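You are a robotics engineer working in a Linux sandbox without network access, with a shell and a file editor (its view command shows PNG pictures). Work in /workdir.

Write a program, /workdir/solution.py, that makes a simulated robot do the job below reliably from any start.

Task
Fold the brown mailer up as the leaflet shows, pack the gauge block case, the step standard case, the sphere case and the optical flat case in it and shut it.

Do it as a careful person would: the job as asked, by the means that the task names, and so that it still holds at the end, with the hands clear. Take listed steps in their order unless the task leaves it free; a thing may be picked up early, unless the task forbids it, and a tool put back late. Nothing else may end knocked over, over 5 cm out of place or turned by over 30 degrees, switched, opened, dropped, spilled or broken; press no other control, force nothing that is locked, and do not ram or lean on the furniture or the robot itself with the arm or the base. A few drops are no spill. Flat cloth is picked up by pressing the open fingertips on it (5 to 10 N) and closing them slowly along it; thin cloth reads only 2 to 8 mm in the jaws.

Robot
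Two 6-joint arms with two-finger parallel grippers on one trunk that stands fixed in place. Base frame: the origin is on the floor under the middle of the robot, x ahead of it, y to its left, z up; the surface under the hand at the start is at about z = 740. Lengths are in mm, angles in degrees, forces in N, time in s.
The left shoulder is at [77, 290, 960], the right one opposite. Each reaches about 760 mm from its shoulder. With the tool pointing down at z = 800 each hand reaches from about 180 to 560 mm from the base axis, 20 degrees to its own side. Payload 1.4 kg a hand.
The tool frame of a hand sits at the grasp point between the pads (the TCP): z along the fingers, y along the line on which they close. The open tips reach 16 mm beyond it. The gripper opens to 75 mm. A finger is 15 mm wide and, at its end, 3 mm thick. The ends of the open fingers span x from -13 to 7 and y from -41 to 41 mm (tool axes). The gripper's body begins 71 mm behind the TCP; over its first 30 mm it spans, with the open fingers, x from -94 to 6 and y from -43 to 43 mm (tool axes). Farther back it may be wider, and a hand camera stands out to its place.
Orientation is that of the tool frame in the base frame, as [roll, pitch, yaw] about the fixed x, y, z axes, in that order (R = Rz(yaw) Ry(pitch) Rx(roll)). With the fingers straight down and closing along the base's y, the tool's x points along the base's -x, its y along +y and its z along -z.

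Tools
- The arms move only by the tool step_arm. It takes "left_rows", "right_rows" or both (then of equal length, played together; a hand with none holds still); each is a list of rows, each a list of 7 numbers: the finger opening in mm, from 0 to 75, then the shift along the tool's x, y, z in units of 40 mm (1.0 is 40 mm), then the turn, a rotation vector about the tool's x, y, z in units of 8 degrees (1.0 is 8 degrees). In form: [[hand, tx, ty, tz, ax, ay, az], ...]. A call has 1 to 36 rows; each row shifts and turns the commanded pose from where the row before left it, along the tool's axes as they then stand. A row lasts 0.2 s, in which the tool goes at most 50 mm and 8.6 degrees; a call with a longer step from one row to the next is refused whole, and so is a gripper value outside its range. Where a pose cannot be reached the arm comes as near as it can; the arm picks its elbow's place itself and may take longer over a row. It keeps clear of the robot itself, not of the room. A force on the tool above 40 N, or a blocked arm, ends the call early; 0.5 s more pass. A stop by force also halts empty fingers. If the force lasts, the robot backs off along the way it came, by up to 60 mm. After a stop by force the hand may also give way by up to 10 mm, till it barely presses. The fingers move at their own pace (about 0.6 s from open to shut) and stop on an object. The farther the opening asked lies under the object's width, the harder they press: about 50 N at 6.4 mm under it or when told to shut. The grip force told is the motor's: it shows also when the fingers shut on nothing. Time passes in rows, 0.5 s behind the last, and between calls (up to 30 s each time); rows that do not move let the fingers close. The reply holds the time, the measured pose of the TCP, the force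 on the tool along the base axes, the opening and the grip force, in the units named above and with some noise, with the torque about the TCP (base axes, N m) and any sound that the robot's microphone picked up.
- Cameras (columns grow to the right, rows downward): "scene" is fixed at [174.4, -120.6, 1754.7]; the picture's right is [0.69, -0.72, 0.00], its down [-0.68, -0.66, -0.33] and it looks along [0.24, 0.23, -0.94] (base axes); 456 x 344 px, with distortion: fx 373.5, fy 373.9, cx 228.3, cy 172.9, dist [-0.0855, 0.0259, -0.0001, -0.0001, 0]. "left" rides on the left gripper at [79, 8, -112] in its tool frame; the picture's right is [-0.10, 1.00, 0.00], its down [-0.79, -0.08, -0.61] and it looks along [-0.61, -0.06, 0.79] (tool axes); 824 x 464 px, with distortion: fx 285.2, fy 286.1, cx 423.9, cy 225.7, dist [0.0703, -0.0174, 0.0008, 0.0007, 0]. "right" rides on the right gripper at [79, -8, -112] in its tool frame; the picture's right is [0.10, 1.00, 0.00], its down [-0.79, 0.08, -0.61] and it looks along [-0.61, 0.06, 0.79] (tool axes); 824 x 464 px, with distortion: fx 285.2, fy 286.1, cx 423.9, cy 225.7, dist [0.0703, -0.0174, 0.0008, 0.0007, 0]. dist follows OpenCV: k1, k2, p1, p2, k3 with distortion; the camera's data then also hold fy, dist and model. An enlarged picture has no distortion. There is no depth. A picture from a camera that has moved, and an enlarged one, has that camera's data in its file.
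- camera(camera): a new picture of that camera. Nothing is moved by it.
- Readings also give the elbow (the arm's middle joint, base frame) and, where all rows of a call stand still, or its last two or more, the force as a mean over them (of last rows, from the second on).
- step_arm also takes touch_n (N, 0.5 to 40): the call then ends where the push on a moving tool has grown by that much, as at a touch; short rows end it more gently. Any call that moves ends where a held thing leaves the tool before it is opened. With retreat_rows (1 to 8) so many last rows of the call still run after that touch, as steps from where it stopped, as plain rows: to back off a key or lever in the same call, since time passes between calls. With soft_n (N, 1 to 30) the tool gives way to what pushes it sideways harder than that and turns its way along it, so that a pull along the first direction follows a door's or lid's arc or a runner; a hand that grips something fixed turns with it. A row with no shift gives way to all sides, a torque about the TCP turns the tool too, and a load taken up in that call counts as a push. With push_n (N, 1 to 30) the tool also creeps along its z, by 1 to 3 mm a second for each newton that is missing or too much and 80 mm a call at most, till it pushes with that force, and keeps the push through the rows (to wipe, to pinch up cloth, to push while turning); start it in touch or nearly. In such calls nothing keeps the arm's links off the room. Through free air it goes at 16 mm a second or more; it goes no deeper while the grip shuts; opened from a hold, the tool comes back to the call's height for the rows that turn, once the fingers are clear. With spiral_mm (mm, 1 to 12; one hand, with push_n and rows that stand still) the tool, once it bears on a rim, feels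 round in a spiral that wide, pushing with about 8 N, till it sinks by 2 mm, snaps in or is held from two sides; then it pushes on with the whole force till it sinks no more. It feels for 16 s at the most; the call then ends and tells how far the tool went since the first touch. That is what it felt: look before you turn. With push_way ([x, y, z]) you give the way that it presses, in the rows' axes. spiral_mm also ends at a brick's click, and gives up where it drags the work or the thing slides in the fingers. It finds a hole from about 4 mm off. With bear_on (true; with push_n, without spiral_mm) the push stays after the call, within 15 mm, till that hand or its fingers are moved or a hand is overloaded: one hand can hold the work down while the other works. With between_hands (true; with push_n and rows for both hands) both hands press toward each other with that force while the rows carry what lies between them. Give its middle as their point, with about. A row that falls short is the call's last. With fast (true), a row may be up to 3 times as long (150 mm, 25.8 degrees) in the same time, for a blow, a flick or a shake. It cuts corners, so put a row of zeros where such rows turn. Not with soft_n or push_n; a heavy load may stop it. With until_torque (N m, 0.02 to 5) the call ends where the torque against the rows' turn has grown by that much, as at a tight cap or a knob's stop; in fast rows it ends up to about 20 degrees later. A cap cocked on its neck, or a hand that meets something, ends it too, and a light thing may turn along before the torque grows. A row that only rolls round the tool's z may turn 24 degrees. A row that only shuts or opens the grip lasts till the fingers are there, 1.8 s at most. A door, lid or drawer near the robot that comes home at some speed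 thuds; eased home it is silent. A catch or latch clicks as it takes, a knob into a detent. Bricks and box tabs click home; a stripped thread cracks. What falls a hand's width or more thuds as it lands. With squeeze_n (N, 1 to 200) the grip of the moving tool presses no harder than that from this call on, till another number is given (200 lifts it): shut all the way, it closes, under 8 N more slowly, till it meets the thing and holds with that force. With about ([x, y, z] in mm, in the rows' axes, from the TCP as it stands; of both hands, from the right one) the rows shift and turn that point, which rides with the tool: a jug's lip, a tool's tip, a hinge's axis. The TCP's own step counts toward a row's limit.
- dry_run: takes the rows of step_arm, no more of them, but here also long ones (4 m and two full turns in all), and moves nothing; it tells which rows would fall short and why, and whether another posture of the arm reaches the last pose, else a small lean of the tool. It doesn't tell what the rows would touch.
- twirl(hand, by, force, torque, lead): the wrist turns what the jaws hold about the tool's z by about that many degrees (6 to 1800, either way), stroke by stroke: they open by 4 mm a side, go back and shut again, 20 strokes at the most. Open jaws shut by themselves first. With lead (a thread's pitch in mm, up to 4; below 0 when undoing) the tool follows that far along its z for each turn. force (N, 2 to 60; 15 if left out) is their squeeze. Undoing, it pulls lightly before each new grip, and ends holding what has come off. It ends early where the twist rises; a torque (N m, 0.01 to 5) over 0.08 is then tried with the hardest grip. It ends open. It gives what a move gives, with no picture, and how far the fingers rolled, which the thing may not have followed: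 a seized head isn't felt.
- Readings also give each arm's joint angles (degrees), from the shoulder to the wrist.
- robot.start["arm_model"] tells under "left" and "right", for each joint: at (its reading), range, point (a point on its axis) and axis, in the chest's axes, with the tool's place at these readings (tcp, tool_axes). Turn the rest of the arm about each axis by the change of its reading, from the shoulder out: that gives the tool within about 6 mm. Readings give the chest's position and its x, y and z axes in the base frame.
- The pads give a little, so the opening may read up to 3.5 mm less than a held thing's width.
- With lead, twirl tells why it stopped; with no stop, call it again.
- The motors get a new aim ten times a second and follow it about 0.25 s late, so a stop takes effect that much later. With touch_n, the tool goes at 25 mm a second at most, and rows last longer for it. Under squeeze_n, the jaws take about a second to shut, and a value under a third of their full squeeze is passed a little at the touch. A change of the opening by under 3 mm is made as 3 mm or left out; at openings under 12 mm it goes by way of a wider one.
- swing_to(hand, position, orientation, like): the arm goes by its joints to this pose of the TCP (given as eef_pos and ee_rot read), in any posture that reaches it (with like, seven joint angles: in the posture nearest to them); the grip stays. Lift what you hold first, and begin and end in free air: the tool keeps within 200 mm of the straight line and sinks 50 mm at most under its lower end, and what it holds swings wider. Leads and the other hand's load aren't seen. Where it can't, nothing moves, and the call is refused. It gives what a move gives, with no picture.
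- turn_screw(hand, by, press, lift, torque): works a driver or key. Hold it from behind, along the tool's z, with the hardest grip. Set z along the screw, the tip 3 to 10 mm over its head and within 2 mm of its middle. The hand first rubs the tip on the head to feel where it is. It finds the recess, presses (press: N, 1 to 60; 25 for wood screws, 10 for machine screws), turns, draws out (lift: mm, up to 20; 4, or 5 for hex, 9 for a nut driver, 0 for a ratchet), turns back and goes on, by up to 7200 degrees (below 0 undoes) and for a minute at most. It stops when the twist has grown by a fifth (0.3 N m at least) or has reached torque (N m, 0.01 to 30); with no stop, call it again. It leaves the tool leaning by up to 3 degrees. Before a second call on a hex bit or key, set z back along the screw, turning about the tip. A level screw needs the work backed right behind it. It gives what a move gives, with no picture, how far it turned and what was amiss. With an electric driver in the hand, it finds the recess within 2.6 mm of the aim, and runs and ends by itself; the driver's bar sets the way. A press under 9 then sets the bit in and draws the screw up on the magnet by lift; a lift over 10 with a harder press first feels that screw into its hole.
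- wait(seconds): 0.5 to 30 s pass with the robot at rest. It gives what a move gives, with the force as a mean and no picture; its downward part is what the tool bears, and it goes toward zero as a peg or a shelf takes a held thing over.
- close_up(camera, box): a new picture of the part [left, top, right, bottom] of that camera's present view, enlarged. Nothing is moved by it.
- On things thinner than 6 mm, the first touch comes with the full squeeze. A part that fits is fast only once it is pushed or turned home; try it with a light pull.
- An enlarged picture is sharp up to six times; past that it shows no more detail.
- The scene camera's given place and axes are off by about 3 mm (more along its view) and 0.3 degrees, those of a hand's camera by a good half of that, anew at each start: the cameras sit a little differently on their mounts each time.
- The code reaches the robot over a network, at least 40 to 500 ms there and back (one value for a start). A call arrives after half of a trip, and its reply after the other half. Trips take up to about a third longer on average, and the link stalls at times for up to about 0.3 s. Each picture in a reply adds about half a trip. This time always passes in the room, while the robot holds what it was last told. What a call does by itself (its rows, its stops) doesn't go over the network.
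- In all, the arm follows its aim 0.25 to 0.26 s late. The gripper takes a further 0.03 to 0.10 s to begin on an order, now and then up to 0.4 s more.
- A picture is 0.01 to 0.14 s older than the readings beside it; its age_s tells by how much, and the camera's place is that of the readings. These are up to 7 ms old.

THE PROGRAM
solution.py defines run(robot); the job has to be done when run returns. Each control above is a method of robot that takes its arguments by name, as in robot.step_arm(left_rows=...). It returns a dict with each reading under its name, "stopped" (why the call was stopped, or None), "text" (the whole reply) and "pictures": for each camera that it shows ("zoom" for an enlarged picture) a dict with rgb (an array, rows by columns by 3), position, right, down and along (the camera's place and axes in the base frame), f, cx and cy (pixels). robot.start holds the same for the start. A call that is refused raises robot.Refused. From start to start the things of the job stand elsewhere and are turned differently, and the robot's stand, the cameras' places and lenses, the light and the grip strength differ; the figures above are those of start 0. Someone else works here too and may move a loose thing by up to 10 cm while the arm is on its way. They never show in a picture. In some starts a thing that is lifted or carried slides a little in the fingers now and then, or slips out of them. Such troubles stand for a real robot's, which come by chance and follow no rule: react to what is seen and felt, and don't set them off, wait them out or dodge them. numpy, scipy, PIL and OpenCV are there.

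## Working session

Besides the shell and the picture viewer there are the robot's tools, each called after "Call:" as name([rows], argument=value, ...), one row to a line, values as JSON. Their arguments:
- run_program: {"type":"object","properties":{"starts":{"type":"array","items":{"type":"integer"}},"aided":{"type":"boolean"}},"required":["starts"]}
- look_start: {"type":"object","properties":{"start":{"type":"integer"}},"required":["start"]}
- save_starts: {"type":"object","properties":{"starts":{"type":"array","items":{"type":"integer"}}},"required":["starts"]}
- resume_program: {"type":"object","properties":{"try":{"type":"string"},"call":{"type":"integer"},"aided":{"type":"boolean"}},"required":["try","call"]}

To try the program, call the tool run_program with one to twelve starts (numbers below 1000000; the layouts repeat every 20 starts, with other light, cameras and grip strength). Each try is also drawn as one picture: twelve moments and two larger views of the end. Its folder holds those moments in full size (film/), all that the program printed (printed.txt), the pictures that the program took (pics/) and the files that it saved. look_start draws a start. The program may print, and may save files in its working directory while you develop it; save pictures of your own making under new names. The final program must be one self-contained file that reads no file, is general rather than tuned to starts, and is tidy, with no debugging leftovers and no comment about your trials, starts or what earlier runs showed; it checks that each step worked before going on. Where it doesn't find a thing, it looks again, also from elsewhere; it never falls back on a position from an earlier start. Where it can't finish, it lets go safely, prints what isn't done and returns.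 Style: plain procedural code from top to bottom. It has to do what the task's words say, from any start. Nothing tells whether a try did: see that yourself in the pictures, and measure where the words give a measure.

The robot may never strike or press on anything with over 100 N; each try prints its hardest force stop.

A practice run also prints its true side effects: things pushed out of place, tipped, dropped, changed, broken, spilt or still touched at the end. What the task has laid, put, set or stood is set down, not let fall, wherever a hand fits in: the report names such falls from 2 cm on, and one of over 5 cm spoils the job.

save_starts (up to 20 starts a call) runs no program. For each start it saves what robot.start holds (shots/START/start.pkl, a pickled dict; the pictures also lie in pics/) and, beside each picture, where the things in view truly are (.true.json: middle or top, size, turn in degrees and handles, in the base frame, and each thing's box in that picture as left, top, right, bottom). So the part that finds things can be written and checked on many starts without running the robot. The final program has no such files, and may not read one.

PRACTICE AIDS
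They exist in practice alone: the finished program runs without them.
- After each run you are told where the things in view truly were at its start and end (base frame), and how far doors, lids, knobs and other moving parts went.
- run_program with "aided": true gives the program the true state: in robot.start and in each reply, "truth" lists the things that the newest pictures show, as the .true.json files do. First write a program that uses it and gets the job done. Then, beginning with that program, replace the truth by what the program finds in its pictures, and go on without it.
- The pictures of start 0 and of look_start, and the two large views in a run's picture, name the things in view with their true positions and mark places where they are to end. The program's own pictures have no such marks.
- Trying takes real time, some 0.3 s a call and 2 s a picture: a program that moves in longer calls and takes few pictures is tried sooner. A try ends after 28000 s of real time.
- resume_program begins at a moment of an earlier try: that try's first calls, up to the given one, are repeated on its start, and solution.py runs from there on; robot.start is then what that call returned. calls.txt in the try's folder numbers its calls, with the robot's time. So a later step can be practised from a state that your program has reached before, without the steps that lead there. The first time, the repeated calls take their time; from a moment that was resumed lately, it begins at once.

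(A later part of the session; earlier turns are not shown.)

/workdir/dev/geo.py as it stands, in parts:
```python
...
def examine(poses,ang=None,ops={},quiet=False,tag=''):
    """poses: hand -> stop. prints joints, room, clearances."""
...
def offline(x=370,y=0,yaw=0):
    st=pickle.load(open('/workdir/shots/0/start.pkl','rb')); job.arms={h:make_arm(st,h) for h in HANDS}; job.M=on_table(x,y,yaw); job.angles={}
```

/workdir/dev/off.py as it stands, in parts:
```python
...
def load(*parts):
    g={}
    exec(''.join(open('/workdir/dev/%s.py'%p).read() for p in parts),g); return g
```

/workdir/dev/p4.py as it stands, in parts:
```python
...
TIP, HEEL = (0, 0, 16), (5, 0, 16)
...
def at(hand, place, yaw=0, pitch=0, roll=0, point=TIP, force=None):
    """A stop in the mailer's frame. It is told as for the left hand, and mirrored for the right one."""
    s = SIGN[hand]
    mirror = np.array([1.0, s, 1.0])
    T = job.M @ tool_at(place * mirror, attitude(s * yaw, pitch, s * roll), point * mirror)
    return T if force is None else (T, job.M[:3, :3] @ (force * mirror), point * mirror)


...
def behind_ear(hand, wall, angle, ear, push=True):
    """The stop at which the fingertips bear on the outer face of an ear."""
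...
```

```bash
cd /workdir; cat dev/p2.py
```

```text
# ---------------------------------------------------------------- the mailer's shape

THICK = 3.0


def both_sides(half):
    return half + [(u, -v) for u, v in half[::-1]]


def make_panels():
    """For each panel: its parent, a point of its crease, the way out from the crease and its outline in the blank."""
    panels = {
        'floor': (None, (0, 0), (1, 0), both_sides([(-54, 88.2), (54, 88.2)])),
        'front': ('floor', (-54, 0), (-1, 0),
                  both_sides([(-100.3, 0.1), (-102.3, 6.3), (-106, 9.8), (-111.1, 11.2), (-111.1, 85), (-54, 85)])),
        'back': ('floor', (54, 0), (1, 0), both_sides([(54, 85), (112.2, 85)])),
        'lid': ('back', (112, 0), (1, 0), both_sides([(112.2, 77.3), (216.7, 77.3)])),
        'tuck': ('lid', (216.5, 0), (1, 0),
                 both_sides([(216.7, 72), (246, 72), (254.4, 70.3), (261.7, 65.4), (266.3, 58.4), (268.1, 50)]))}
    ear = [(57.3, 85), (57.3, 129.9), (61.3, 134), (93.4, 134), (107.5, 109.5), (109.2, 85)]
    paired = {
        'front ear': ('front', 85, [(-u, v) for u, v in ear]),
        'back ear': ('back', 85, ear),
        'outer': ('floor', 88.2, [(-53.8, 88.2), (-55.1, 95), (-55, 146.3), (55, 146.3), (55.1, 95), (53.8, 88.2)]),
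        'top': ('outer', 146.3, [(-51, 146.3), (-50.5, 153), (50.5, 153), (51, 146.3)]),
        'inner': ('top', 153, [(-50.5, 153), (-47.7, 208), (-39, 208), (-36.6, 210.6), (-19.8, 210.6), (-17.3, 208),
                               (17.3, 208), (19.8, 210.6), (36.6, 210.6), (39, 208), (47.7, 208), (50.5, 153)]),
        'wing': ('lid', 77, [(115.1, 77.3), (115.9, 84.5), (119.5, 92.7), (125.3, 100.5), (134.4, 109.2),
                             (147.5, 118.6), (159, 125.3), (192.5, 125.3), (209.9, 77.3)])}
    for side, s in SIGN.items():
        for name, (parent, v, outline) in paired.items():
            panels[side + ' ' + name] = (parent if parent in panels else side + ' ' + parent, (0, s * v), (0, s),
                                         [(a, s * b) for a, b in outline])
    return panels


def make_rim():
    """Points along the rim of every panel: their places, the rim's direction there and the panel's number."""
    places, ways, owners = [], [], []
    for k, name in enumerate(NAMES):
        corners = np.array(PANELS[name][3], float)
        for a, b in zip(corners, np.roll(corners, -1, 0)):
            count = int(np.linalg.norm(b - a) / 5)
            for s in (np.arange(count) + 0.5) / max(count, 1):
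                places.append([*(a + (b - a) * s), 0])
                ways.append([*unit(b - a), 0])
                owners.append(k)
    return np.array(places), np.array(ways), np.array(owners)


def make_outline(name):
    corners = np.array(PANELS[name][3], float)
    return np.vstack([np.linspace(a, b, max(1, int(np.linalg.norm(b - a) / 15)), endpoint=False)
                      for a, b in zip(corners, np.roll(corners, -1, 0))])


PANELS = make_panels()
NAMES = list(PANELS)
RIM, RIM_WAY, RIM_OWNER = make_rim()
OUTLINES = [make_outline(name) for name in NAMES]


def panel_frames(angles):
    """Where each panel's flat coordinates go, in the mailer's frame, at these crease angles."""
    frames = {'floor': np.eye(4)}
    for name in NAMES[1:]:
        parent, crease, out, _ = PANELS[name]
        R, c = turn((out[1], -out[0], 0), angles.get(name, 0.0)), np.array([*crease, THICK / 2])
        frames[name] = frames[parent] @ pose(c - R @ c, R)
    return frames


# ---------------------------------------------------------------- pictures

def camera_pose(picture):
    U, _, V = np.linalg.svd(np.array([picture['right'], picture['down'], picture['along']], float).T)
    return pose(picture['position'], U @ V)


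def to_pixels(picture, X):
    """Pixels of points given in the camera's frame."""
    depth = np.maximum(X[..., 2], 1e-3)
    x, y = X[..., 0] / depth, X[..., 1] / depth
    if 'dist' in picture:
        k1, k2, p1, p2, _ = picture['dist']
        r2 = np.minimum(x * x + y * y, 3.5)
        g = 1 + k1 * r2 + k2 * r2 * r2
        x, y = x * g + 2 * p1 * x * y + p2 * (r2 + 2 * x * x), y * g + p1 * (r2 + 2 * y * y) + 2 * p2 * x * y
    return np.clip(np.stack([picture['f'] * x + picture['cx'], picture.get('fy', picture['f']) * y + picture['cy']], -1),
                   -5000, 5000)


def sample(image, pixels):
    return cv2.remap(image, pixels[..., 0].astype(np.float32), pixels[..., 1].astype(np.float32), cv2.INTER_LINEAR,
                     borderMode=cv2.BORDER_REPLICATE)


def make_view(picture, C):
    """A picture with its camera's pose and its colours, taken against those of the table top."""
    image = cv2.GaussianBlur(picture['rgb'].astype(np.float32), (0, 0), 0.8) + 2
    logs = np.log(image)
    warm, green, light = logs[..., 0] - logs[..., 2], logs[..., 1] - (logs[..., 0] + logs[..., 2]) / 2, image.mean(2)
    bright = light > 0.6 * np.percentile(light, 85)
    table = bright & (warm < np.percentile(warm[bright], 15) + 0.12)
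    warm, green, light = warm - np.median(warm[table]), green - np.median(green[table]), light / np.median(light[table])
    card = (warm > 0.42) & (warm < 1.05) & (green > -0.12) & (green < 0.16)
    return SimpleNamespace(picture=picture, C=C, warm=warm, green=green, light=light, card=card.astype(np.float32),
                           bare=((warm < 0.3) & (light > 0.5)).astype(np.float32))


def look(camera):
    picture = job.robot.camera(camera=camera)['pictures'][camera]
    if camera == 'scene':
        return make_view(picture, camera_pose(picture))
    mount = invert(read_pose(job.reply, camera)) @ camera_pose(picture)
    view = make_view(picture, where(camera) @ mount)
    view.hand, view.mount, view.q = camera, mount, joints_now(camera)
    return view


def silhouette(picture, frames):
    """The rim points on the mailer's outline, for panel frames in the camera's frame: their flat places, panels,
    pixels and outward normals."""
    rows, columns = picture['rgb'].shape[:2]
    mask = np.zeros((rows, columns), np.uint8)
    for T, outline in zip(frames, OUTLINES):
        for w in (0, THICK / 2, THICK):
            X = carry(T, np.c_[outline, np.full(len(outline), w)])
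            if (X[:, 2] > 10).sum() > 2:
                cv2.fillPoly(mask, [np.round(to_pixels(picture, X[X[:, 2] > 10]) * 8).astype(np.int32)], 1, shift=3)
    middle = RIM + [0, 0, THICK / 2]
    X = placed(frames, middle, RIM_OWNER)
    pixels = to_pixels(picture, X)
    along = to_pixels(picture, placed(frames, middle + RIM_WAY, RIM_OWNER)) - pixels
    size = np.linalg.norm(along, axis=1)
    normals = np.c_[along[:, 1], -along[:, 0]] / np.maximum(size, 1e-6)[:, None]
    ok = ((X[:, 2] > 30) & (np.hypot(X[:, 0], X[:, 1]) < 1.7 * X[:, 2]) & (pixels > 5).all(1)
          & (pixels < [columns - 6, rows - 6]).all(1) & (size > 0.25 * picture['f'] / np.maximum(X[:, 2], 1)))
    rise = ((to_pixels(picture, placed(frames, RIM + [0, 0, THICK], RIM_OWNER)) - pixels) * normals).sum(1)
    ahead, behind = [sample(mask, (pixels + s * (np.abs(rise) + 2.5)[:, None] * normals)[None])[0] for s in (1, -1)]
    ok &= ahead != behind
    outward = np.where(ahead < behind, 1, -1)
    places = np.c_[RIM[:, :2], np.where(rise * outward > 0, THICK, 0)]
    return (places[ok], RIM_OWNER[ok], to_pixels(picture, placed(frames, places, RIM_OWNER))[ok],
            (normals * outward[:, None])[ok])


def placed(frames, places, owners):
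    return np.einsum('nij,nj->ni', frames[owners, :3, :3], places) + frames[owners, :3, 3]


def find_edges(view, pixels, normals, reach):
    """How far along each normal the card gives way to a lit background, and whether it does."""
    s = np.arange(-reach - 3, reach + 3.01, 0.5)
    line = pixels[:, None] + s[None, :, None] * normals[:, None]
    warm, light, green = sample(view.warm, line), sample(view.light, line), sample(view.green, line)
    inside, outside, slope, s = warm[:, :-12], warm[:, 12:], warm[:, 4:-8] - warm[:, 8:-4], s[6:-6]
    ok = (inside > 0.35) & (outside < 0.3) & (inside - outside > 0.3) & (light[:, 12:] > 0.5) & (green[:, :-12] > -0.12)
    k = np.clip(np.argmax(np.where(ok, slope * (1 - 0.4 * np.abs(s) / reach), -1), 1), 1, len(s) - 2)
    i = np.arange(len(pixels))
    a, b, c = slope[i, k - 1], slope[i, k], slope[i, k + 1]
    return s[k] + 0.5 * np.clip(0.5 * (a - c) / np.minimum(a - 2 * b + c, -1e-4), -1, 1), ok[i, k] & (b > 0.15)


def frames_in(C, M, angles):
    return invert(C) @ M @ np.array(list(panel_frames(angles).values()))


def place_camera(view, M):
    """The camera's pose as the outline of the flat blank at M shows it, or None."""
    picture, C = view.picture, view.C
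    _, _, pixels, normals = silhouette(picture, frames_in(C, M, {}))
    if len(pixels) < 60:
        return None
    steps = np.arange(-48, 49, 3.0)
    shifts = np.stack(np.meshgrid(steps, steps), -1).reshape(-1, 1, 2)
    score = (sample(cv2.GaussianBlur(view.card, (0, 0), 3), pixels - 6 * normals + shifts)
             * sample(cv2.GaussianBlur(view.bare, (0, 0), 3), pixels + 6 * normals + shifts)).sum(1)
    dx, dy = np.degrees(shifts[np.argmax(score), 0] / picture['f']) * 0.85
    C = nudge(C, np.array([0, 0, 0, dy, -dx, 0]))
    for reach in (16, 12, 8, 6, 4, 3):
        places, owners, pixels, normals = silhouette(picture, frames_in(C, M, {}))
        if len(pixels) < 60:
            return None
        off, ok = find_edges(view, pixels, normals, reach)
        X, normals, goal = carry(M, places[ok]), normals[ok], ((pixels * normals).sum(1) + off)[ok]
        for _ in range(3):
            misses = np.array([(to_pixels(picture, carry(invert(nudge(C, d)), X)) * normals).sum(1) - goal
                               for d in np.vstack([np.zeros(6), np.eye(6) * 0.01])])
            J, weight = (misses[1:] - misses[0]).T / 0.01, 1 / (1 + (misses[0] * 4 / reach) ** 2)
            C = nudge(C, -np.linalg.solve(J.T @ (J * weight[:, None]) + np.eye(6) * reach * 0.02, J.T @ (weight * misses[0])))
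    good = np.abs(misses[0]) < 1
    return C if good.sum() > 70 and good.mean() > 0.75 else None


def search_blank(views):
    """The pose at which the flat blank best explains the card and the bare table in the views."""
    cell, half = 4.0, 80
    xs, ys = np.arange(-150, 1100, cell), np.arange(-700, 800, cell)
    ground = np.stack([*np.meshgrid(xs, ys, indexing='ij'), np.full((len(xs), len(ys)), TABLE)], -1)
    seen = np.zeros(ground.shape[:2], np.float32)
    for view, trust in views:
        X = carry(invert(view.C), ground)
        pixels = to_pixels(view.picture, X)
        inside = (X[..., 2] > 50) & (pixels > 0).all(-1) & (pixels < view.card.shape[::-1]).all(-1)
        seen += trust * inside * sample(view.card - view.bare * (view.warm < 0.15), pixels)
    best = (-np.inf, None)
    for yaw in range(-70, 71, 2):
        shape = np.zeros((2 * half + 1, 2 * half + 1), np.uint8)
        for outline in OUTLINES:
            corners = (outline @ turn(UP, yaw)[:2, :2].T / cell + half)[:, ::-1]
            cv2.fillPoly(shape, [np.round(corners * 8).astype(np.int32)], 1, shift=3)
        pattern = 2.0 * shape - cv2.dilate(shape, np.ones((11, 11), np.uint8))
        _, score, _, (j, i) = cv2.minMaxLoc(cv2.matchTemplate(seen, pattern.astype(np.float32), cv2.TM_CCORR))
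        best = max(best, (score, on_table(xs[i + half], ys[j + half], yaw)), key=lambda b: b[0])
    return best[1]


# ---------------------------------------------------------------- calibration

def parked(hand):
    return pose([270, SIGN[hand] * 370, 1000], attitude())


def fit_errors(arm):
    """Fits the arm's errors to the poses that its camera saw. Gives each view's miss in mm."""
    torques = [weight_torques(arm, q) for q, _ in arm.views]

    def misses(x):
        errors = USUAL_ERRORS + x * ERROR_SPREAD
        offs = [invert(true_pose(arm, q, errors, t)) @ T for (q, T), t in zip(arm.views, torques)]
        return np.concatenate([np.r_[D[:3, 3] / 0.7, cv2.Rodrigues(D[:3, :3])[0].ravel() * 400] for D in offs] + [x * 0.5])

    found = least_squares(misses, (arm.errors - USUAL_ERRORS) / ERROR_SPREAD, loss='soft_l1', f_scale=2.0, max_nfev=6,
                          diff_step=1e-3)
    arm.errors = USUAL_ERRORS + found.x * ERROR_SPREAD
    return np.linalg.norm(found.fun[:-len(found.x)].reshape(-1, 6)[:, :3], axis=1) * 0.7


def calibrate(hand):
    """Looks at the flat blank from the postures that the job uses, and learns where the hand truly is."""
    arm, s = job.arms[hand], SIGN[hand]
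    stops = [(-20, 110, 170, 0, 10, 0), (-60, 170, 90, 10, 0, -20), (0, 170, 80, -60, 10, 0), (70, 120, 100, -100, 25, 0),
             (130, 60, 130, -70, 10, 15), (40, 0, 90, -30, 0, 20), (-30, -40, 110, -10, 25, -15), (-80, 10, 80, 20, 20, 0),
             (-60, 60, 70, -80, 30, -15), (0, 90, 70, -90, 0, 15)]
    for u, v, w, yaw, pitch, roll in stops:
        T = job.M @ tool_at([u, s * v, w], attitude(s * yaw, pitch, s * roll))
        if room_in_joints(hand, T) < 3:
            continue
        move({hand: [T, T]}, step=40)
        view = look(hand)
        C = place_camera(view, job.M)
        if C is not None:
            arm.views.append((view.q, C @ invert(view.mount)))
            if len(arm.views) == 1:
                fit_errors(arm)
                arm.aim = true_pose(arm, arm.q)
    if len(arm.views) < 5:
        return False
    misses = fit_errors(arm)
    arm.aim = true_pose(arm, arm.q)
    move({hand: [pose(arm.aim[:3, 3] + 100 * UP, arm.aim[:3, :3]), parked(hand)]}, step=40)
    print(hand, 'misses', misses.round(1), 'errors', arm.errors.round(1))
    return np.sort(misses)[-2] < 3


def begin(robot):
    job.robot, job.reply = robot, robot.start
    job.arms = {hand: make_arm(robot.start, hand) for hand in HANDS}
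    job.angles = {}


def find_blank():
    for hand in HANDS:
        job.arms[hand].grip = 0
    first = [(make_view(p, camera_pose(p)), 1.0 if name == 'scene' else 0.3) for name, p in job.robot.start['pictures'].items()]
    move({hand: parked(hand) for hand in HANDS}, step=40)
    job.M = search_blank(first + [(look('scene'), 1.0)])
    for hand in HANDS:
        calibrate(hand)
```

```bash
cd /workdir; cat dev/p4.py; cat dev/dbg.py; cat dev/geo.py; cat dev/off.py
```

```text
# ---------------------------------------------------------------- folding

TIP, HEEL = (0, 0, 16), (5, 0, 16)


def cs(degrees):
    return np.cos(np.radians(degrees)), np.sin(np.radians(degrees))


def at(hand, place, yaw=0, pitch=0, roll=0, point=TIP, force=None):
    """A stop in the mailer's frame. It is told as for the left hand, and mirrored for the right one."""
    s = SIGN[hand]
    mirror = np.array([1.0, s, 1.0])
    T = job.M @ tool_at(place * mirror, attitude(s * yaw, pitch, s * roll), point * mirror)
    return T if force is None else (T, job.M[:3, :3] @ (force * mirror), point * mirror)


def ready(hand):
    return at(hand, (-40, 200, 130), -70, 20)


def hold(hand, u, v, yaw=-80, pitch=25, roll=0, force=20):
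    """Pins the card to the table with the fingertips."""
    move({hand: [at(hand, (u, v, w), yaw, pitch, roll, HEEL) for w in (90, 30, 14)]})
    settle(hand, within=2)
    move({hand: [at(hand, (u, v, 3), yaw, pitch, roll, HEEL, (0, 0, -f)) for f in (0, 2)]}, step=3)
    move({hand: at(hand, (u, v, 3), yaw, pitch, roll, HEEL, (0, 0, -force))}, step=12)


def lift(*hands, by=100):
    """Takes the load off the hands and raises them."""
    aims = {hand: job.arms[hand].aim for hand in hands}
    move({hand: [T, pose(T[:3, 3] + by * UP, T[:3, :3])] for hand, T in aims.items()})


def drag(goal, hand='left'):
    """Slides the mailer to a pose on the table, with two fingertips on its floor."""
    job.arms[hand].grip = 60
    hold(hand, 0, 0, -90, 25, force=8)
    seat = invert(job.M) @ where(hand)
    aim = invert(job.M) @ job.arms[hand].aim
    way = unit(goal[:3, 3] - job.M[:3, 3] + 1e-6)
    move({hand: [(blend(job.M, goal, s) @ aim, 2.4 * way - 8 * UP, HEEL) for s in (0, 1, 1)] + [(goal @ aim, -8 * UP, HEEL)]}, step=15)
    M = where(hand) @ invert(seat)
    job.M = on_table(*M[:2, 3], np.degrees(np.arctan2(M[1, 0], M[0, 0])))
    lift(hand)


def pry(hand, u, edge, crease, angles, pitch=0):
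    """Pushes the outer pad against the card's edge and lifts it by friction, round a crease that runs along u."""
    job.arms[hand].grip = 75
    pad = (0, 37.5, 16)
    spot = lambda v, w, force=None: at(hand, (u, v, w), 0, pitch, -10, pad, force)
    move({hand: [spot(edge + 12, 120), spot(edge + 4, 25), spot(edge + 4, 10)]})
    settle(hand)
    move({hand: [spot(edge + 4, 0), spot(edge + 4, 0, (0, 0, -4))]}, step=3)
    way = [spot(edge, 0, (0, -f, -4)) for f in (2, 4, 6, 8, 8, 8)]
    for angle in angles:
        c, s = cs(angle)
        way.append(spot(crease + (edge - crease) * c, (edge - crease) * s, (0, -5 * c - s, c - 5 * s)))
    move({hand: way})


def on_ear(wall, angle, ear, slant, camera, press=None):
    """The stop at which the left fingers lie in the plane of a wall's left ear, slanted toward the wall's crease.
    The camera is on the crease's side (1) or on the far side (-1)."""
    out, (c, s) = PANELS[wall][2][0], cs(slant)
    x, z = camera * np.array([-out * c, s, 0]), np.array([-out * s, -c, 0])
    radius = 35 if slant * camera > 0 else 25
    frame = job.M @ panel_frames({wall: angle, f'left {wall} ear': ear})[f'left {wall} ear']
    T = frame @ tool_at((out * (54 + radius), 110, THICK / 2), np.c_[x, np.cross(z, x), z])
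    return T if press is None else (T, -press * UP, carry(invert(T) @ job.M, (out * 50, 80, 0)))


def beside(T, v, w):
    return pose(T[:3, 3] + job.M[:3, :3] @ (0, v, w), T[:3, :3])


def grip_ear(T):
    """Scoops an ear up with the lower finger and takes it by its faces."""
    job.arms['left'].grip = 36
    move({'left': [beside(T, 50, 80), beside(T, 40, 4)]})
    settle('left')
    move({'left': [beside(T, 20, 2), beside(T, 0, 1)]}, step=10)
    settle('left')
    set_grip('left', 0)


def let_go_ear():
    T = job.arms['left'].aim
    move({'left': T})
    set_grip('left', 30)
    move({'left': [beside(T, 40, 8), beside(T, 60, 80)]})


def behind_ear(hand, wall, angle, ear, push=True):
    """The stop at which the fingertips bear on the outer face of an ear."""
    out = PANELS[wall][2][0]
    frame = panel_frames({wall: angle, f'left {wall} ear': ear})[f'left {wall} ear']
    radius, height, pitch, roll = [np.interp(ear, (0, 45, 90, 160), values) for values in
                                   ((40, 38, 35, 34), (31, 26, 18, 14), (56, 56, 50, 45), (-20, 5, 12, 22))]
    force = frame[:3, 2] * (0.8 + ear / 66) if push else None
    return at(hand, carry(frame, (out * (54 + height), 85 + radius, -3.5)), -90, pitch, out * roll, TIP, force)


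def fold_ear(hand, wall, angle):
    job.arms[hand].grip = 0
    first = behind_ear(hand, wall, angle, -18, False)
    side = job.M[:3, 1] * SIGN[hand]
    move({hand: [pose(first[:3, 3] + 50 * side + 70 * UP, first[:3, :3]), pose(first[:3, 3] + 35 * side + 5 * UP, first[:3, :3]), first]})
    for ears in ((0, 22, 45), (67, 90), (110, 130), (150,), (165,), (175, 175)):
        move({hand: [behind_ear(hand, wall, angle, ear) for ear in ears]}, step=15); show(str(ears), hand); angles()
    move({hand: [behind_ear(hand, wall, angle, ear, ear > 120) for ear in (150, 130, 110, 90, 70)]}, step=20)
    last = job.arms[hand].aim
    move({hand: pose(last[:3, 3] + 50 * side + 70 * UP, last[:3, :3])})


# ================= development helpers
import pickle, base64, time, zlib
np.set_printoptions(precision=1, suppress=True, linewidth=200)
SHORT={'front wall':'front','back wall':'back','outer wall':'outer','inner wall':'inner','wall top':'top','lid wing':'wing','tuck flap':'tuck','lid flap':'tuck'}
def truth():
    out={}
    for t in job.reply.get('truth',[]):
        n=t['name'].replace('brown mailer ','')
        for a,b in SHORT.items(): n=n.replace(a,b)
        out[n]=t
    return out
def abbr(k): return k if ' ' not in k else k[0].upper()+''.join(w[:2] if i<len(k.split())-2 else w[:3] for i,w in enumerate(k.split()[1:]))
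def angles(tag=''):
    pickle.dump((job.robot.count,{k:v for k,v in vars(job).items() if k not in ('robot','reply','views')}),open('ck_%d.pkl'%job.robot.count,'wb'))
    t=truth(); m=t.get('brown mailer',{})
    print('  #%d'%job.robot.count,tag,m.get('centre'),m.get('yaw'),m.get('tilt') or '',' '.join('%s=%.0f'%(abbr(k),v['now']) for k,v in sorted(t.items()) if 'now' in v and abs(v['now'])>0.7))
def show(tag,hand,point=(0,0,16)):
    T=invert(job.M)@where(hand); A=invert(job.M)@job.arms[hand].aim
    print(tag,hand[0],carry(T,point),'err',carry(T,point)-carry(A,point),'a%.1f'%apart(T,A)[1],'F',-job.M[:3,:3].T@job.reply[hand+'_force'],'op',job.reply[hand+'_opening'],job.reply['stopped'] or '')
class Counting:
    def __init__(s,robot,count=0): s.robot=robot; s.start=robot.start; s.Refused=robot.Refused; s.count=count
    def __getattr__(s,name):
        f=getattr(s.robot,name)
        def g(**k):
            s.count+=1; r=f(**k)
            if 'truth' in r and hasattr(job,'reply'): job.reply['truth']=r['truth']
            if r.get('stopped') and 'as was asked' not in r['stopped']: print('STOPPED',s.count,r['stopped'][:200])
            for key in r:
                if not ('joints allow' in key or 'mean force' in key or key in ('taken','stops so far','t','stopped','text','pictures','truth','chest position','chest axes') or key.split('_')[-1] in ('pos','rot','force','torque','opening','joint angles','elbow')): print('NOTE',s.count,key,':',str(r[key])[:260])
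            return r
        return g
def checkpoint(name):
    state={k:v for k,v in vars(job).items() if k not in ('robot','reply')}
    pickle.dump((job.robot.count,state),open('ck_%s.pkl'%name,'wb')); print('checkpoint',name,'call',job.robot.count)
def restore(robot):
    count,state=pickle.loads(zlib.decompress(base64.b64decode(STATE)))
    vars(job).update(state); job.robot=Counting(robot,count); job.reply=robot.start
    for a in job.arms.values(): a.flex=getattr(a,'flex',np.zeros(6))
def overlay(view,name,M=None,ang=None,C=None):
    im=(255*(view.picture['rgb']/255.)**0.6).astype(np.uint8).copy()
    for T,o in zip(frames_in(view.C if C is None else C,job.M if M is None else M,job.angles if ang is None else ang),OUTLINES):
        X=carry(T,np.c_[o,np.full(len(o),THICK/2)]); X=X[X[:,2]>10]
        if len(X)>2: cv2.polylines(im,[np.round(to_pixels(view.picture,X)*8).astype(np.int32)],True,(255,255,0),1,cv2.LINE_AA,shift=3)
    cv2.imwrite(name+'.png',im[...,::-1])
def at0(place,yaw=0,pitch=0,roll=0,point=(0,0,16),force=None):
    T=job.M@tool_at(place,attitude(yaw,pitch,roll),point)
    return T if force is None else (T,job.M[:3,:3]@np.asarray(force,float),np.asarray(point,float))
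def true_M():
    m=truth()['brown mailer']; return on_table(m['centre'][0],m['centre'][1],m['yaw']+90)

# ================= offline geometry (dev only)
from scipy.spatial import cKDTree
def _poly_pts(poly,h):
    poly=np.array(poly,float); pts=[np.linspace(a,b,max(1,int(np.linalg.norm(b-a)/h*1.5)),endpoint=False) for a,b in zip(poly,np.roll(poly,-1,0))]
    lo,hi=poly.min(0),poly.max(0)
    g=[(x,y) for x in np.arange(lo[0],hi[0],h) for y in np.arange(lo[1],hi[1],h) if cv2.pointPolygonTest(poly.astype(np.float32),(x,y),False)>0]
    return np.vstack(pts+([np.array(g)] if g else []))
def _box(x,y,z,h=8):
    ax=[np.linspace(a,b,max(2,int((b-a)/h)+2)) for a,b in (x,y,z)]
    G=np.stack(np.meshgrid(*ax,indexing='ij'),-1); m=np.ones(G.shape[:3],bool); m[1:-1,1:-1,1:-1]=False
    return G[m]
def _cyl(a,b,r,h=10):
    a,b=np.array(a,float),np.array(b,float); d=unit(b-a); e=unit(np.cross(d,[.3,.5,.8])); f=np.cross(d,e)
    ph=np.linspace(0,2*np.pi,int(6.3*r/h)+2,endpoint=False); ring=np.outer(np.cos(ph),e)+np.outer(np.sin(ph),f)
    return np.vstack([p+r*ring for p in np.linspace(a,b,int(np.linalg.norm(b-a)/h)+2)]+[a+r/2*ring,b+r/2*ring])
_F=_poly_pts([(6,16),(-6,16),(-22,-8),(-52,-35),(-90,-52),(-90,-62),(6,-62)],5)
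_FT=np.interp(-_F[:,1],[-16,10,35,55],[2.7,8,18,27])
_BODY=np.vstack([_box((-94,7),(-48,48),(-85,-62)),_cyl((-44,0,-85),(-44,0,-135),30),_box((-20,95),(-12,12),(-135,-118)),_box((66,98),(-22,22),(-140,-105))])
def finger_pts(op): return np.vstack([np.c_[_F[:,0],s*(op/2+t),_F[:,1]] for s in (1,-1) for t in (0*_FT,_FT)])
def hand_pts(T,op): return carry(T,np.vstack([finger_pts(op),_BODY]))
def arm_pts(hand,q):
    T,ax,pt=chain(job.arms[hand],q); z=ax[5]*np.sign(ax[5]@T[:3,2]); w=pt[5]-z*35; out=unit(pt[4]-w)
    return np.vstack([_cyl(pt[5],pt[5]-z*62,31),_cyl(w,w+out*85,31),_cyl(pt[3]-ax[3]*36,pt[3]+ax[3]*36,33),_cyl(pt[3],w+out*60,28),_cyl(pt[3],pt[2]+(pt[3]-pt[2])*.1,36,16)])
PANEL_PTS={n:_poly_pts(PANELS[n][3],5) for n in NAMES}
def card_pts(ang,M=None):
    fr=panel_frames(ang); M=job.M if M is None else M
    return {n:carry(M@fr[n],np.c_[p,np.full(len(p),1.5)]) for n,p in PANEL_PTS.items()}
def gap(A,B): return cKDTree(A).query(B,distance_upper_bound=150)[0].min()
Q0=np.array([25.0,45,80,45,90,0])
def examine(poses,ang=None,ops={},quiet=False,tag=''):
    """poses: hand -> stop. prints joints, room, clearances."""
    res={}; clouds={}; cmd={}
    for h,stop in poses.items():
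        T,F,pt=stop if isinstance(stop,tuple) else (stop,np.zeros(3),np.zeros(3))
        a=job.arms[h]; q,short=solve_true(a,T,Q0); _,ax,P=chain(a,q)
        dq=jacobian(ax,P,carry(T,pt))[:3].T@F/1000/STIFFNESS; qc=q+dq
        room=-short if short>.5 else min(min((x-a.limits[:,0]).min(),(a.limits[:,1]-x).min(),x[2]-12) for x in (q,qc))
        H=hand_pts(T,ops.get(h,0)); A=arm_pts(h,q); clouds[h]=np.vstack([H,A]); Tc=chain(a,qc)[0]
        cmd[h]=(hand_pts(Tc,ops.get(h,0)),arm_pts(h,qc))
        far=np.linalg.norm(H-carry(T,(0,0,16)),axis=1)>ops.get(h,0)/2+14
        r=dict(q=q,room=room,off=apart(Tc,T),table=clouds[h][np.r_[far,np.ones(len(A),bool)]][:,2].min()-TABLE,minx=min(clouds[h][:len(H)+400,0].min(),cmd[h][0][:,0].min()))
        if ang is not None:
            tr=cKDTree(clouds[h]); tf=cKDTree(clouds[h][np.r_[far,np.ones(len(A),bool)]])
            r['card']={n:round(tf.query(p,distance_upper_bound=60)[0].min()-1.5) for n,p in card_pts(ang).items() if tf.query(p,distance_upper_bound=14)[0].min()<14}
        res[h]=r
    if len(poses)==2:
        res['hands']=gap(clouds['left'],clouds['right']); res['cmd']=min(gap(cmd['left'][1],np.vstack(cmd['right'])),gap(cmd['right'][1],np.vstack(cmd['left'])))
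    if not quiet:
        print(tag,*['%s q%s room %.0f off %.0f/%.0f tab %.0f x %.0f %s |'%(h[0],res[h]['q'].round().astype(int).tolist(),res[h]['room'],*res[h]['off'],res[h]['table'],res[h]['minx'],res[h].get('card','')) for h in poses],*['%s %.0f'%(k,min(res[k],999)) for k in ('hands','cmd') if k in res])
    res['clouds']=clouds
    return res
def draw(res,ang,size=420,scale=0.85):
    """three views in the mailer's frame: from the front, from the left, from above"""
    Mi=invert(job.M); ims=[]
    fr=panel_frames(ang)
    for ax in (((0,-1,0),(0,0,-1),(0,0,110)),((-1,0,0),(0,0,-1),(20,0,110)),((0,-1,0),(-1,0,0),(20,0,0))):
        im=np.full((size,size,3),255,np.uint8); A=np.array(ax[:2],float); P=lambda X:((X-ax[2])@A.T*scale+size/2)
        for h,c in (('left',(230,150,150)),('right',(150,200,150))):
            if h in res['clouds']:
                for p in P(carry(Mi,res['clouds'][h])).astype(int): cv2.circle(im,tuple(p.tolist()),1,c,-1)
        for n in NAMES:
            o=np.array(PANELS[n][3],float); cv2.polylines(im,[(P(carry(fr[n],np.c_[o,np.full(len(o),1.5)]))*8).astype(np.int32)],True,(0,60,140),1,cv2.LINE_AA,shift=3)
        ims.append(im)
    return np.hstack(ims)
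def offline(x=370,y=0,yaw=0):
    st=pickle.load(open('/workdir/shots/0/start.pkl','rb')); job.arms={h:make_arm(st,h) for h in HANDS}; job.M=on_table(x,y,yaw); job.angles={}
# offline loader: exec the parts, no robot
import pickle,sys,json,glob
def load(*parts):
    g={}
    exec(''.join(open('/workdir/dev/%s.py'%p).read() for p in parts),g); return g
```

```bash
cd /workdir; for e in e12 e13 e14 e15 e16; do echo "== $e"; cat dev/$e.py; done; cat dev/mk.sh; ls runs; ls runs/030_start0 runs/031_start0
```

```text
== e12
def run(robot):
    restore(robot)
    drag(on_table(320,-28,0)); look('left'); angles('dragged'); print(job.M[:2,3],job.M[1,0]*57.3)
    move({'left':ready('left')})
    job.M=true_M()
    hold('right',77,70)
    pry('left',77,134,85,(5,10,15,22,30,40,50,55)); angles('pried')
    move({'left':[at('left',(77,150,60),0,0,-10,(0,37.5,16))]}); angles('released')
    grip_ear(0,50,0); show('grip','left'); look('left'); angles()
    lift('right'); move({'right':ready('right')}); angles()
    for ths in ((0,10,20),(30,40),(50,54,54)):
        move({'left':[on_ear(th,50+th/5,0,25,108,5) for th in ths]}); show(str(ths),'left'); angles()
    move({'left':[on_ear(th,45,0,25,108,3) for th in (45,30,22)]}); angles()
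    let_go_ear(); look('left'); angles('s1')
== e13
def run(robot):
    restore(robot)
    job.M=true_M()
    grip_ear(21,40,29); show('grip','left'); look('left'); angles()
    M0=job.M
    for ths in ((25,45,70),(90,),(110,),(130,),(150,),(160,),(167,167),(140,110,90)):
        way=[]
        for th in ths:
            way.append(on_ear(th,np.interp(th,(21,90,165),(40,0,-25)),29,35,108,np.interp(th,(21,165),(5,8))))
        move({'left':way}); show(str(ths),'left'); angles()
        if ths[0] in (90,167): look('scene')
    let_go_ear(); look('left'); look('scene'); angles('s2')
== e14
def run(robot):
    restore(robot)
    move({'left':ready('left')})
    job.M=true_M()
    hold('right',-77,70)
    pry('left',-77,134,85,(5,10,15,22,30,40,50,55)); angles('pried')
    move({'left':[at('left',(-77,150,60),0,0,-10,(0,37.5,16))]}); angles('released')
    if truth()['left front ear']['now']<8: return
    grip_ear(on_ear('front',0,55,30,-1)); show('grip','left'); look('left'); angles()
    lift('right'); move({'right':ready('right')})
    move({'left':[on_ear('front',th,55-th/10,30,-1,5) for th in (0,10,20,30,40,50,62,62)]}); show('up','left'); angles()
    move({'left':[on_ear('front',th,40,30,-1,3) for th in (45,35,27)]}); angles()
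    let_go_ear(); look('left'); angles('s1')
    job.M=true_M()
    move({'left':blend(job.arms['left'].aim,beside(on_ear('front',27,30,28,1),60,100),0.5)})
    grip_ear(on_ear('front',27,30,28,1)); show('grip','left'); look('left'); angles()
    for ths in ((30,45,70),(90,),(110,130),(140,),(150,150),(130,110,95,85)):
        way=[on_ear('front',th,np.interp(th,(27,90,150),(30,0,-14)),28,1,np.interp(th,(21,150),(5,8))) for th in ths]
        move({'left':way}); show(str(ths),'left'); angles()
    let_go_ear(); look('left'); angles('s2')
== e15
def run(robot):
    restore(robot)
    job.M=true_M()
    move({h:ready(h) for h in HANDS})
    drag(on_table(397,10,1)); angles('dragged')
    move({'left':ready('left')}); look('left')
    job.M=true_M()
    job.arms['right'].grip=60
    hold('right',0,35,-90,25,force=18); look('left'); angles('held')
    for wall in ('front','back'):
        fold_ear('left',wall,74); look('left'); angles(wall)
== e16
def run(robot):
    restore(robot)
    f=lambda ths:move({'left':[on_ear('front',th,np.interp(th,(27,90,150),(30,0,-14)),28,1,np.interp(th,(21,150),(5,8))) for th in ths]})
    job.robot.wait(seconds=30); angles('waited')
    f((130,115,100,90)); angles()
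    set_grip('left',50); angles('open'); job.robot.wait(seconds=20); angles('later')
#!/bin/bash
# mk.sh [-c checkpoint.pkl] files...
cd /workdir
CK=""
if [ "$1" = "-c" ]; then CK=$2; shift 2; fi
cat "$@" > solution.py
if [ -n "$CK" ]; then python3 -c "
import base64,zlib,sys
print('STATE=%r'%base64.b64encode(zlib.compress(open('$CK','rb').read())))" >> solution.py; fi
python3 -m py_compile solution.py
002_start5
003_start0
004_start3
005_start5
006_start0
007_start0
008_start0
009_start0
010_start0
010_start3
010_start7
011_start0
012_start0
013_start0
014_start0
015_start0
016_start0
017_start0
018_start0
019_start0
020_start0
021_start0
022_start0
023_start0
024_start0
025_start0
026_start0
027_start0
028_start0
029_start0
030_start0
031_start0
runs/030_start0:
calls.txt
ck_177.pkl
ck_185.pkl
ck_187.pkl
ck_188.pkl
ck_189.pkl
ck_190.pkl
ck_191.pkl
ck_192.pkl
ck_195.pkl
ck_197.pkl
ck_198.pkl
ck_199.pkl
ck_200.pkl
ck_201.pkl
ck_202.pkl
ck_205.pkl
film
film.png
pics
printed.txt
solution.py

runs/031_start0:
calls.txt
ck_162.pkl
ck_163.pkl
ck_164.pkl
ck_165.pkl
film
film.png
printed.txt
solution.py
```

View /workdir/pics/leaflet.png

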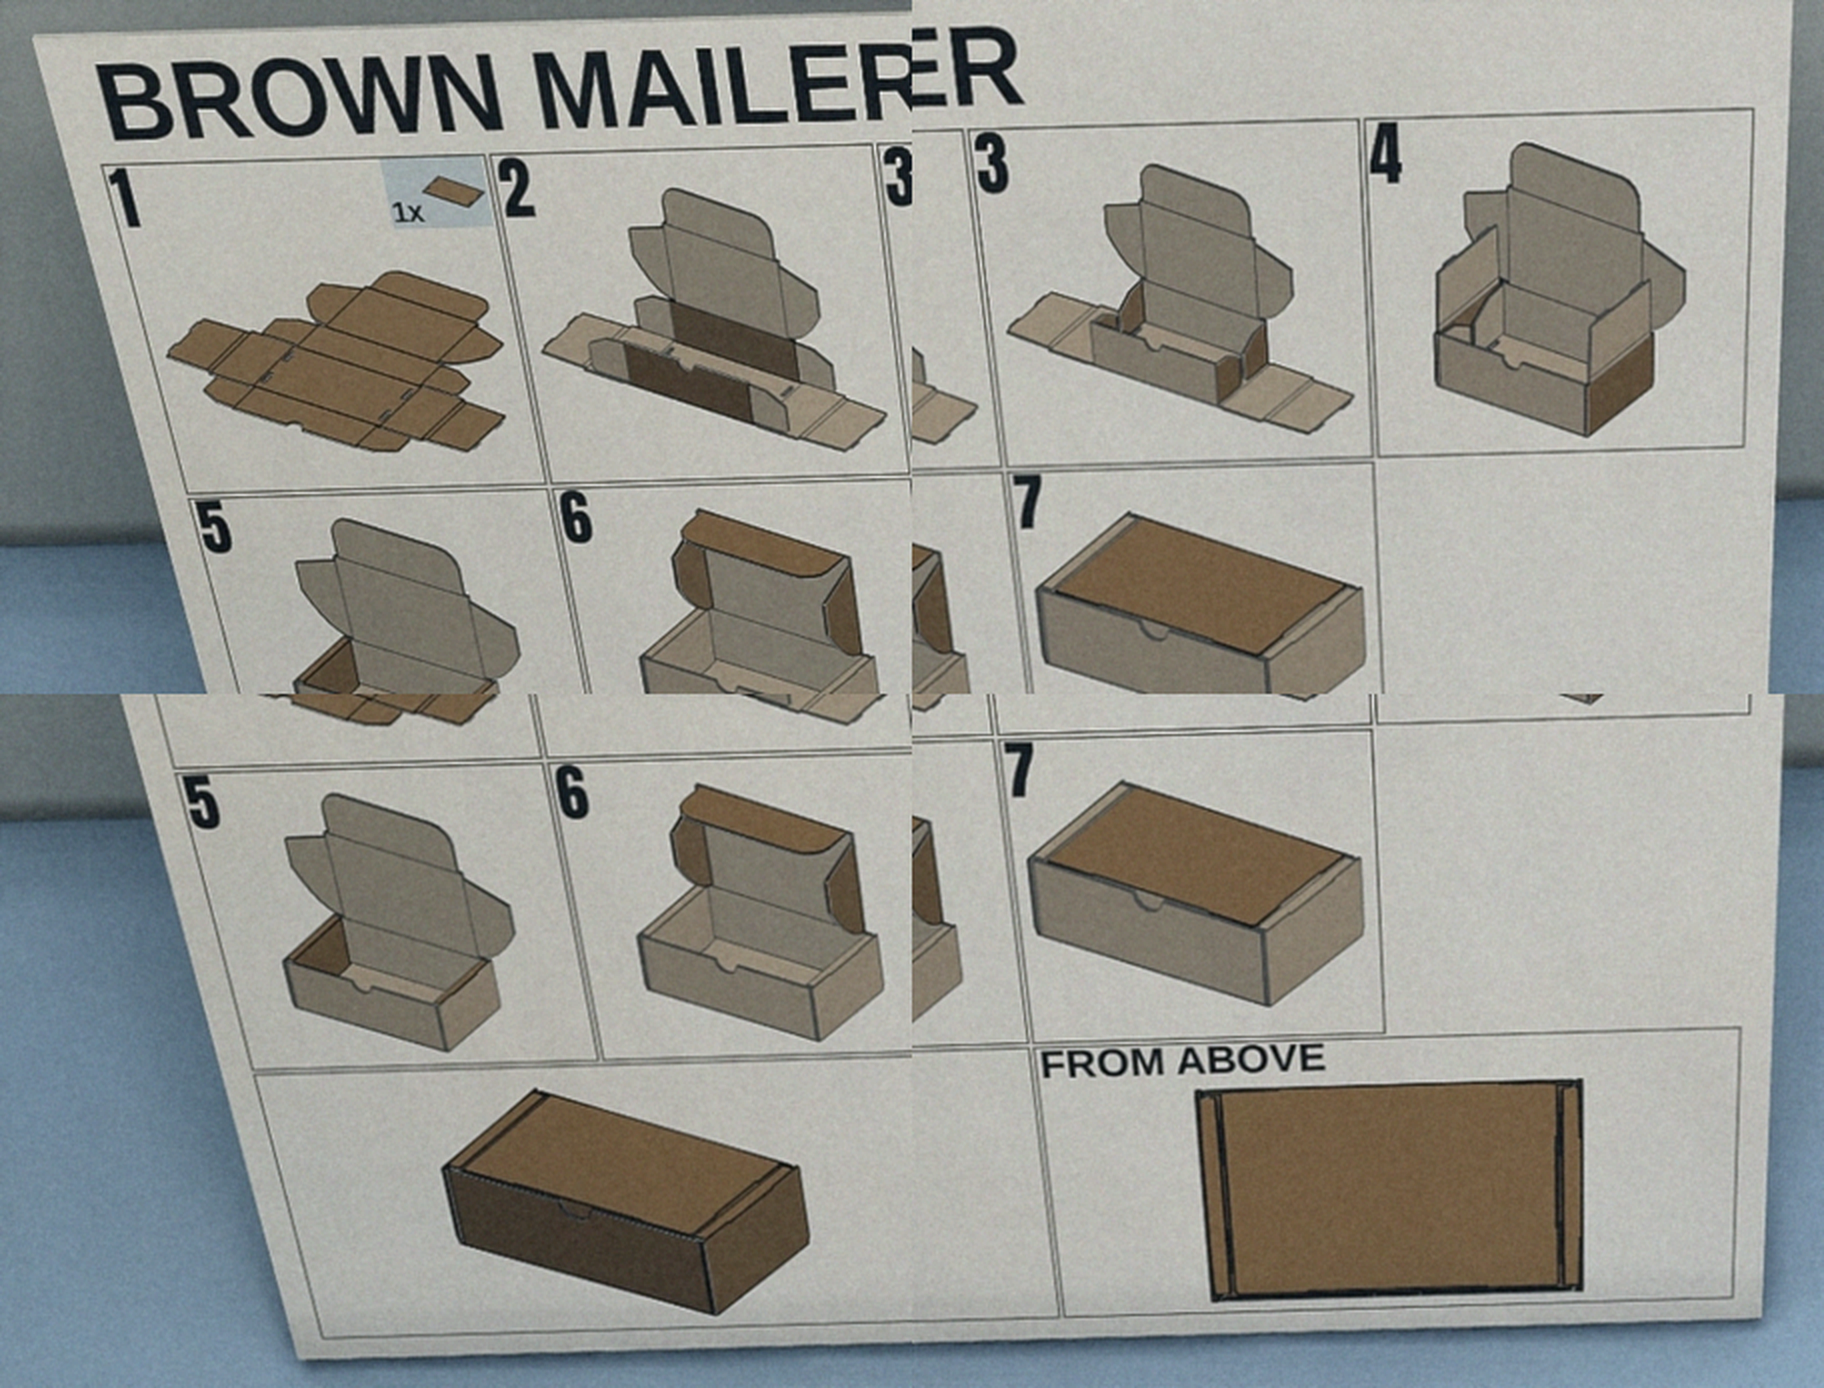

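View /workdir/start0/pics/000_scene.png

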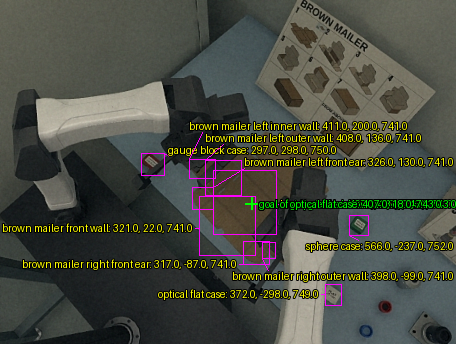

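```bash
cd /workdir; cat runs/030_start0/printed.txt | cut -c1-220; cat > /tmp/a.py <<'E'
import sys; sys.path.insert(0,'/workdir/dev'); from off import *; globals().update(load('p1','p2','p4','dbg','geo'))
for x in (370,397):
  offline(x,0,0)
  H=at('right',(0,45,3),-90,25,0,HEEL,(0,0,-18))
  for wall in ('front','back'):
    for ear in (-18,45,90,155):
        ang={'front':78,'back':78,'left %s ear'%wall:max(ear,0)}
        if wall=='back': ang['left front ear']=95
        examine({'left':behind_ear('left',wall,78,ear),'right':H},ang,{'right':60},tag='%d %s %d'%(x,wall,ear))
E
python3 /tmp/a.py | sed 's/r q\[.*|//'
```

```text
  #177 dragged [396.0, -2.0, 741.0] -96.0  back=72 front=76 Lbaear=3 Lfrear=3 Lwin=-17 Rfrear=-1
  #185 held [396.0, -2.0, 741.0] -96.0  back=72 front=76 Lfrear=3 Rbaear=-5 Rfrear=-1
(0, 22, 45) l [-40.2 116.1  36.4] err [-1.5  0.6  3.5] a0.7 F [ 2.7 -0.4  1.9] op 0.0 
  #187  [396.0, -2.0, 741.0] -96.0  back=72 front=83 Lbaear=3 Lfrear=40 Rbaear=-5 Rfrear=-1
(67, 90) l [-27.1  87.   31.5] err [-1.8 -3.   3. ] a0.5 F [ 2.3 -0.4 -1.2] op 0.0 
  #188  [396.0, -2.0, 741.0] -96.0  back=72 front=74 Lbaear=3 Lfrear=100 Rbaear=-5 Rfrear=-1
(110, 130) l [-39.3  62.8  26.5] err [-9.4 -3.9  1.7] a1.4 F [-1.6 -1.2  0. ] op 0.0 
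  #189  [396.0, -2.0, 741.0] -96.0  back=72 front=67 Lbaear=3 Lfrear=142 Rbaear=-5 Rfrear=-1
(150,) l [-49.8  57.   22.7] err [-12.3  -0.9   1.3] a1.9 F [ 0.4 -0.3  0. ] op 0.0 
  #190  [396.0, -2.0, 741.0] -96.0  back=72 front=65 Lbaear=3 Lfrear=168 Rbaear=-5 Rfrear=-1
(165,) l [-54.3  54.   21.4] err [-9.6  0.5  2.7] a1.7 F [-1.8 -1.4  0. ] op 0.0 
  #191  [396.0, -2.0, 741.0] -96.0  back=72 front=55 Lbaear=3 Lfrear=172 Rbaear=-5 Rfrear=-1
(175, 175) l [-57.9  53.9  20.1] err [-7.6  2.3  3. ] a1.6 F [-2.3 -0.6 -0.9] op 0.0 
  #192  [396.0, -2.0, 741.0] -96.0  back=72 front=42 Lbaear=3 Lfrear=172 Rbaear=-5 Rfrear=-1
  #195 front [396.0, -2.0, 741.0] -96.0  back=72 front=60 Lfrear=96 Rbaear=-5 Rfrear=-1
NOTE 196 left hand out of reach, approached as far as the arm can : row 6 (row 6: joint 4 at its end (1 is at the shoulder); short by 7.0 mm and 1.0 degrees)
(0, 22, 45) l [ 38.9 112.1  32.6] err [ 0.1 -3.3 -0.4] a2.0 F [-2.1 -2.1  1.5] op 0.0 
  #197  [397.0, -2.0, 741.0] -96.0  back=83 front=60 Lbaear=51 Lfrear=96 Lwin=-12 Rbaear=-5
(67, 90) l [27.2 84.3 30.4] err [ 1.9 -5.7  2. ] a3.1 F [ 1.1 -0.7 -0.4] op 0.0 
  #198  [397.0, -2.0, 741.0] -96.0  back=76 front=60 Lbaear=103 Lfrear=96 Lwin=-12 Rbaear=-5 Rfrear=-1
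(110, 130) l [41.6 59.4 36.2] err [11.7 -7.3 11.4] a5.6 F [-0.6  0.   0.3] op 0.0 
  #199  [397.0, -2.0, 741.0] -96.0  back=66 front=60 Lbaear=140 Lfrear=96 Lwin=-12 Rbaear=-5 Rfrear=-1
(150,) l [52.4 55.1 33.1] err [15.  -2.8 11.7] a6.2 F [ 1.6 -1.9 -0.9] op 0.0 
  #200  [397.0, -2.0, 741.0] -96.0  back=62 front=60 Lbaear=158 Lfrear=96 Lwin=-12 lid=-2 Rbaear=-5 Rfrear=-1
(165,) l [61.1 54.2 29.2] err [16.4  0.8 10.4] a6.2 F [ 3.5 -1.5 -1.6] op 0.0 
  #201  [397.0, -2.0, 741.0] -96.0  back=58 front=60 Lbaear=172 Lfrear=96 Lwin=-12 lid=-2 Rbaear=-5 Rfrear=-1
(175, 175) l [65.9 53.7 27.5] err [15.7  2.2 10.3] a5.7 F [ 2.1  0.4 -0.4] op 0.0 
  #202  [397.0, -2.0, 741.0] -96.0  back=47 front=60 Lbaear=172 Lfrear=96 Lwin=-12 lid=-2 Rbaear=-5 Rfrear=-1
  #205 back [397.0, -2.0, 741.0] -96.0  back=60 front=60 Lbaear=93 Lwin=-12 Rbaear=-5 Rfrear=-1
370 front -18 l q[15, 19, 164, -40, 41, -68] room 11 off 10/1 tab 8 x 202 {'left front ear': 11} |  hands 124 cmd 999
370 front 45 l q[11, 27, 133, 9, 34, -70] room 31 off 15/2 tab 16 x 289 {'left front ear': 0} |  hands 113 cmd 139
370 front 90 l q[17, 33, 120, 19, 39, -63] room 35 off 13/3 tab 24 x 309 {'left front ear': 3} |  hands 74 cmd 96
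370 front 155 l q[24, 38, 111, 26, 40, -55] room 36 off 18/5 tab 22 x 294 {'left front ear': 7, 'left wing': 6} |  hands 30 cmd 67
370 back -18 l q[7, 57, 79, 56, 32, -78] room 30 off 4/2 tab 8 x 415 {'left back ear': 11, 'left wing': 7} |  hands 124 cmd 999
370 back 45 l q[10, 33, 122, 6, 35, -73] room 32 off 8/3 tab 16 x 347 {'left back ear': -1} |  hands 113 cmd 135
370 back 90 l q[18, 28, 132, -10, 46, -65] room 42 off 14/3 tab 24 x 318 {'left back ear': 3} |  hands 74 cmd 95
370 back 155 l q[26, 31, 133, -23, 58, -61] room 42 off 30/5 tab 22 x 314 {'left back ear': 7, 'left wing': 7} |  hands 30 cmd 53
397 front -18 l q[14, 21, 158, -34, 40, -70] room 17 off 10/1 tab 8 x 229 {'left front ear': 11} |  hands 124 cmd 999
397 front 45 l q[10, 31, 125, 14, 34, -71] room 31 off 15/2 tab 16 x 316 {'left front ear': 0} |  hands 113 cmd 141
397 front 90 l q[16, 37, 113, 24, 39, -65] room 35 off 13/3 tab 24 x 336 {'left front ear': 3} |  hands 74 cmd 97
397 front 155 l q[22, 43, 103, 32, 40, -58] room 36 off 18/5 tab 22 x 321 {'left front ear': 7, 'left wing': 5} |  hands 30 cmd 67
397 back -18 l q[6, 63, 66, 62, 32, -79] room 25 off 5/2 tab 8 x 442 {'left back ear': 11, 'left wing': 7} |  hands 124 cmd 999
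397 back 45 l q[9, 37, 114, 11, 35, -74] room 32 off 9/3 tab 16 x 374 {'left back ear': -1} |  hands 113 cmd 135
397 back 90 l q[17, 32, 124, -5, 45, -67] room 41 off 14/3 tab 24 x 345 {'left back ear': 3} |  hands 74 cmd 96
397 back 155 l q[24, 34, 126, -19, 56, -62] room 49 off 29/5 tab 22 x 341 {'left back ear': 7, 'left wing': 7} |  hands 30 cmd 55
```

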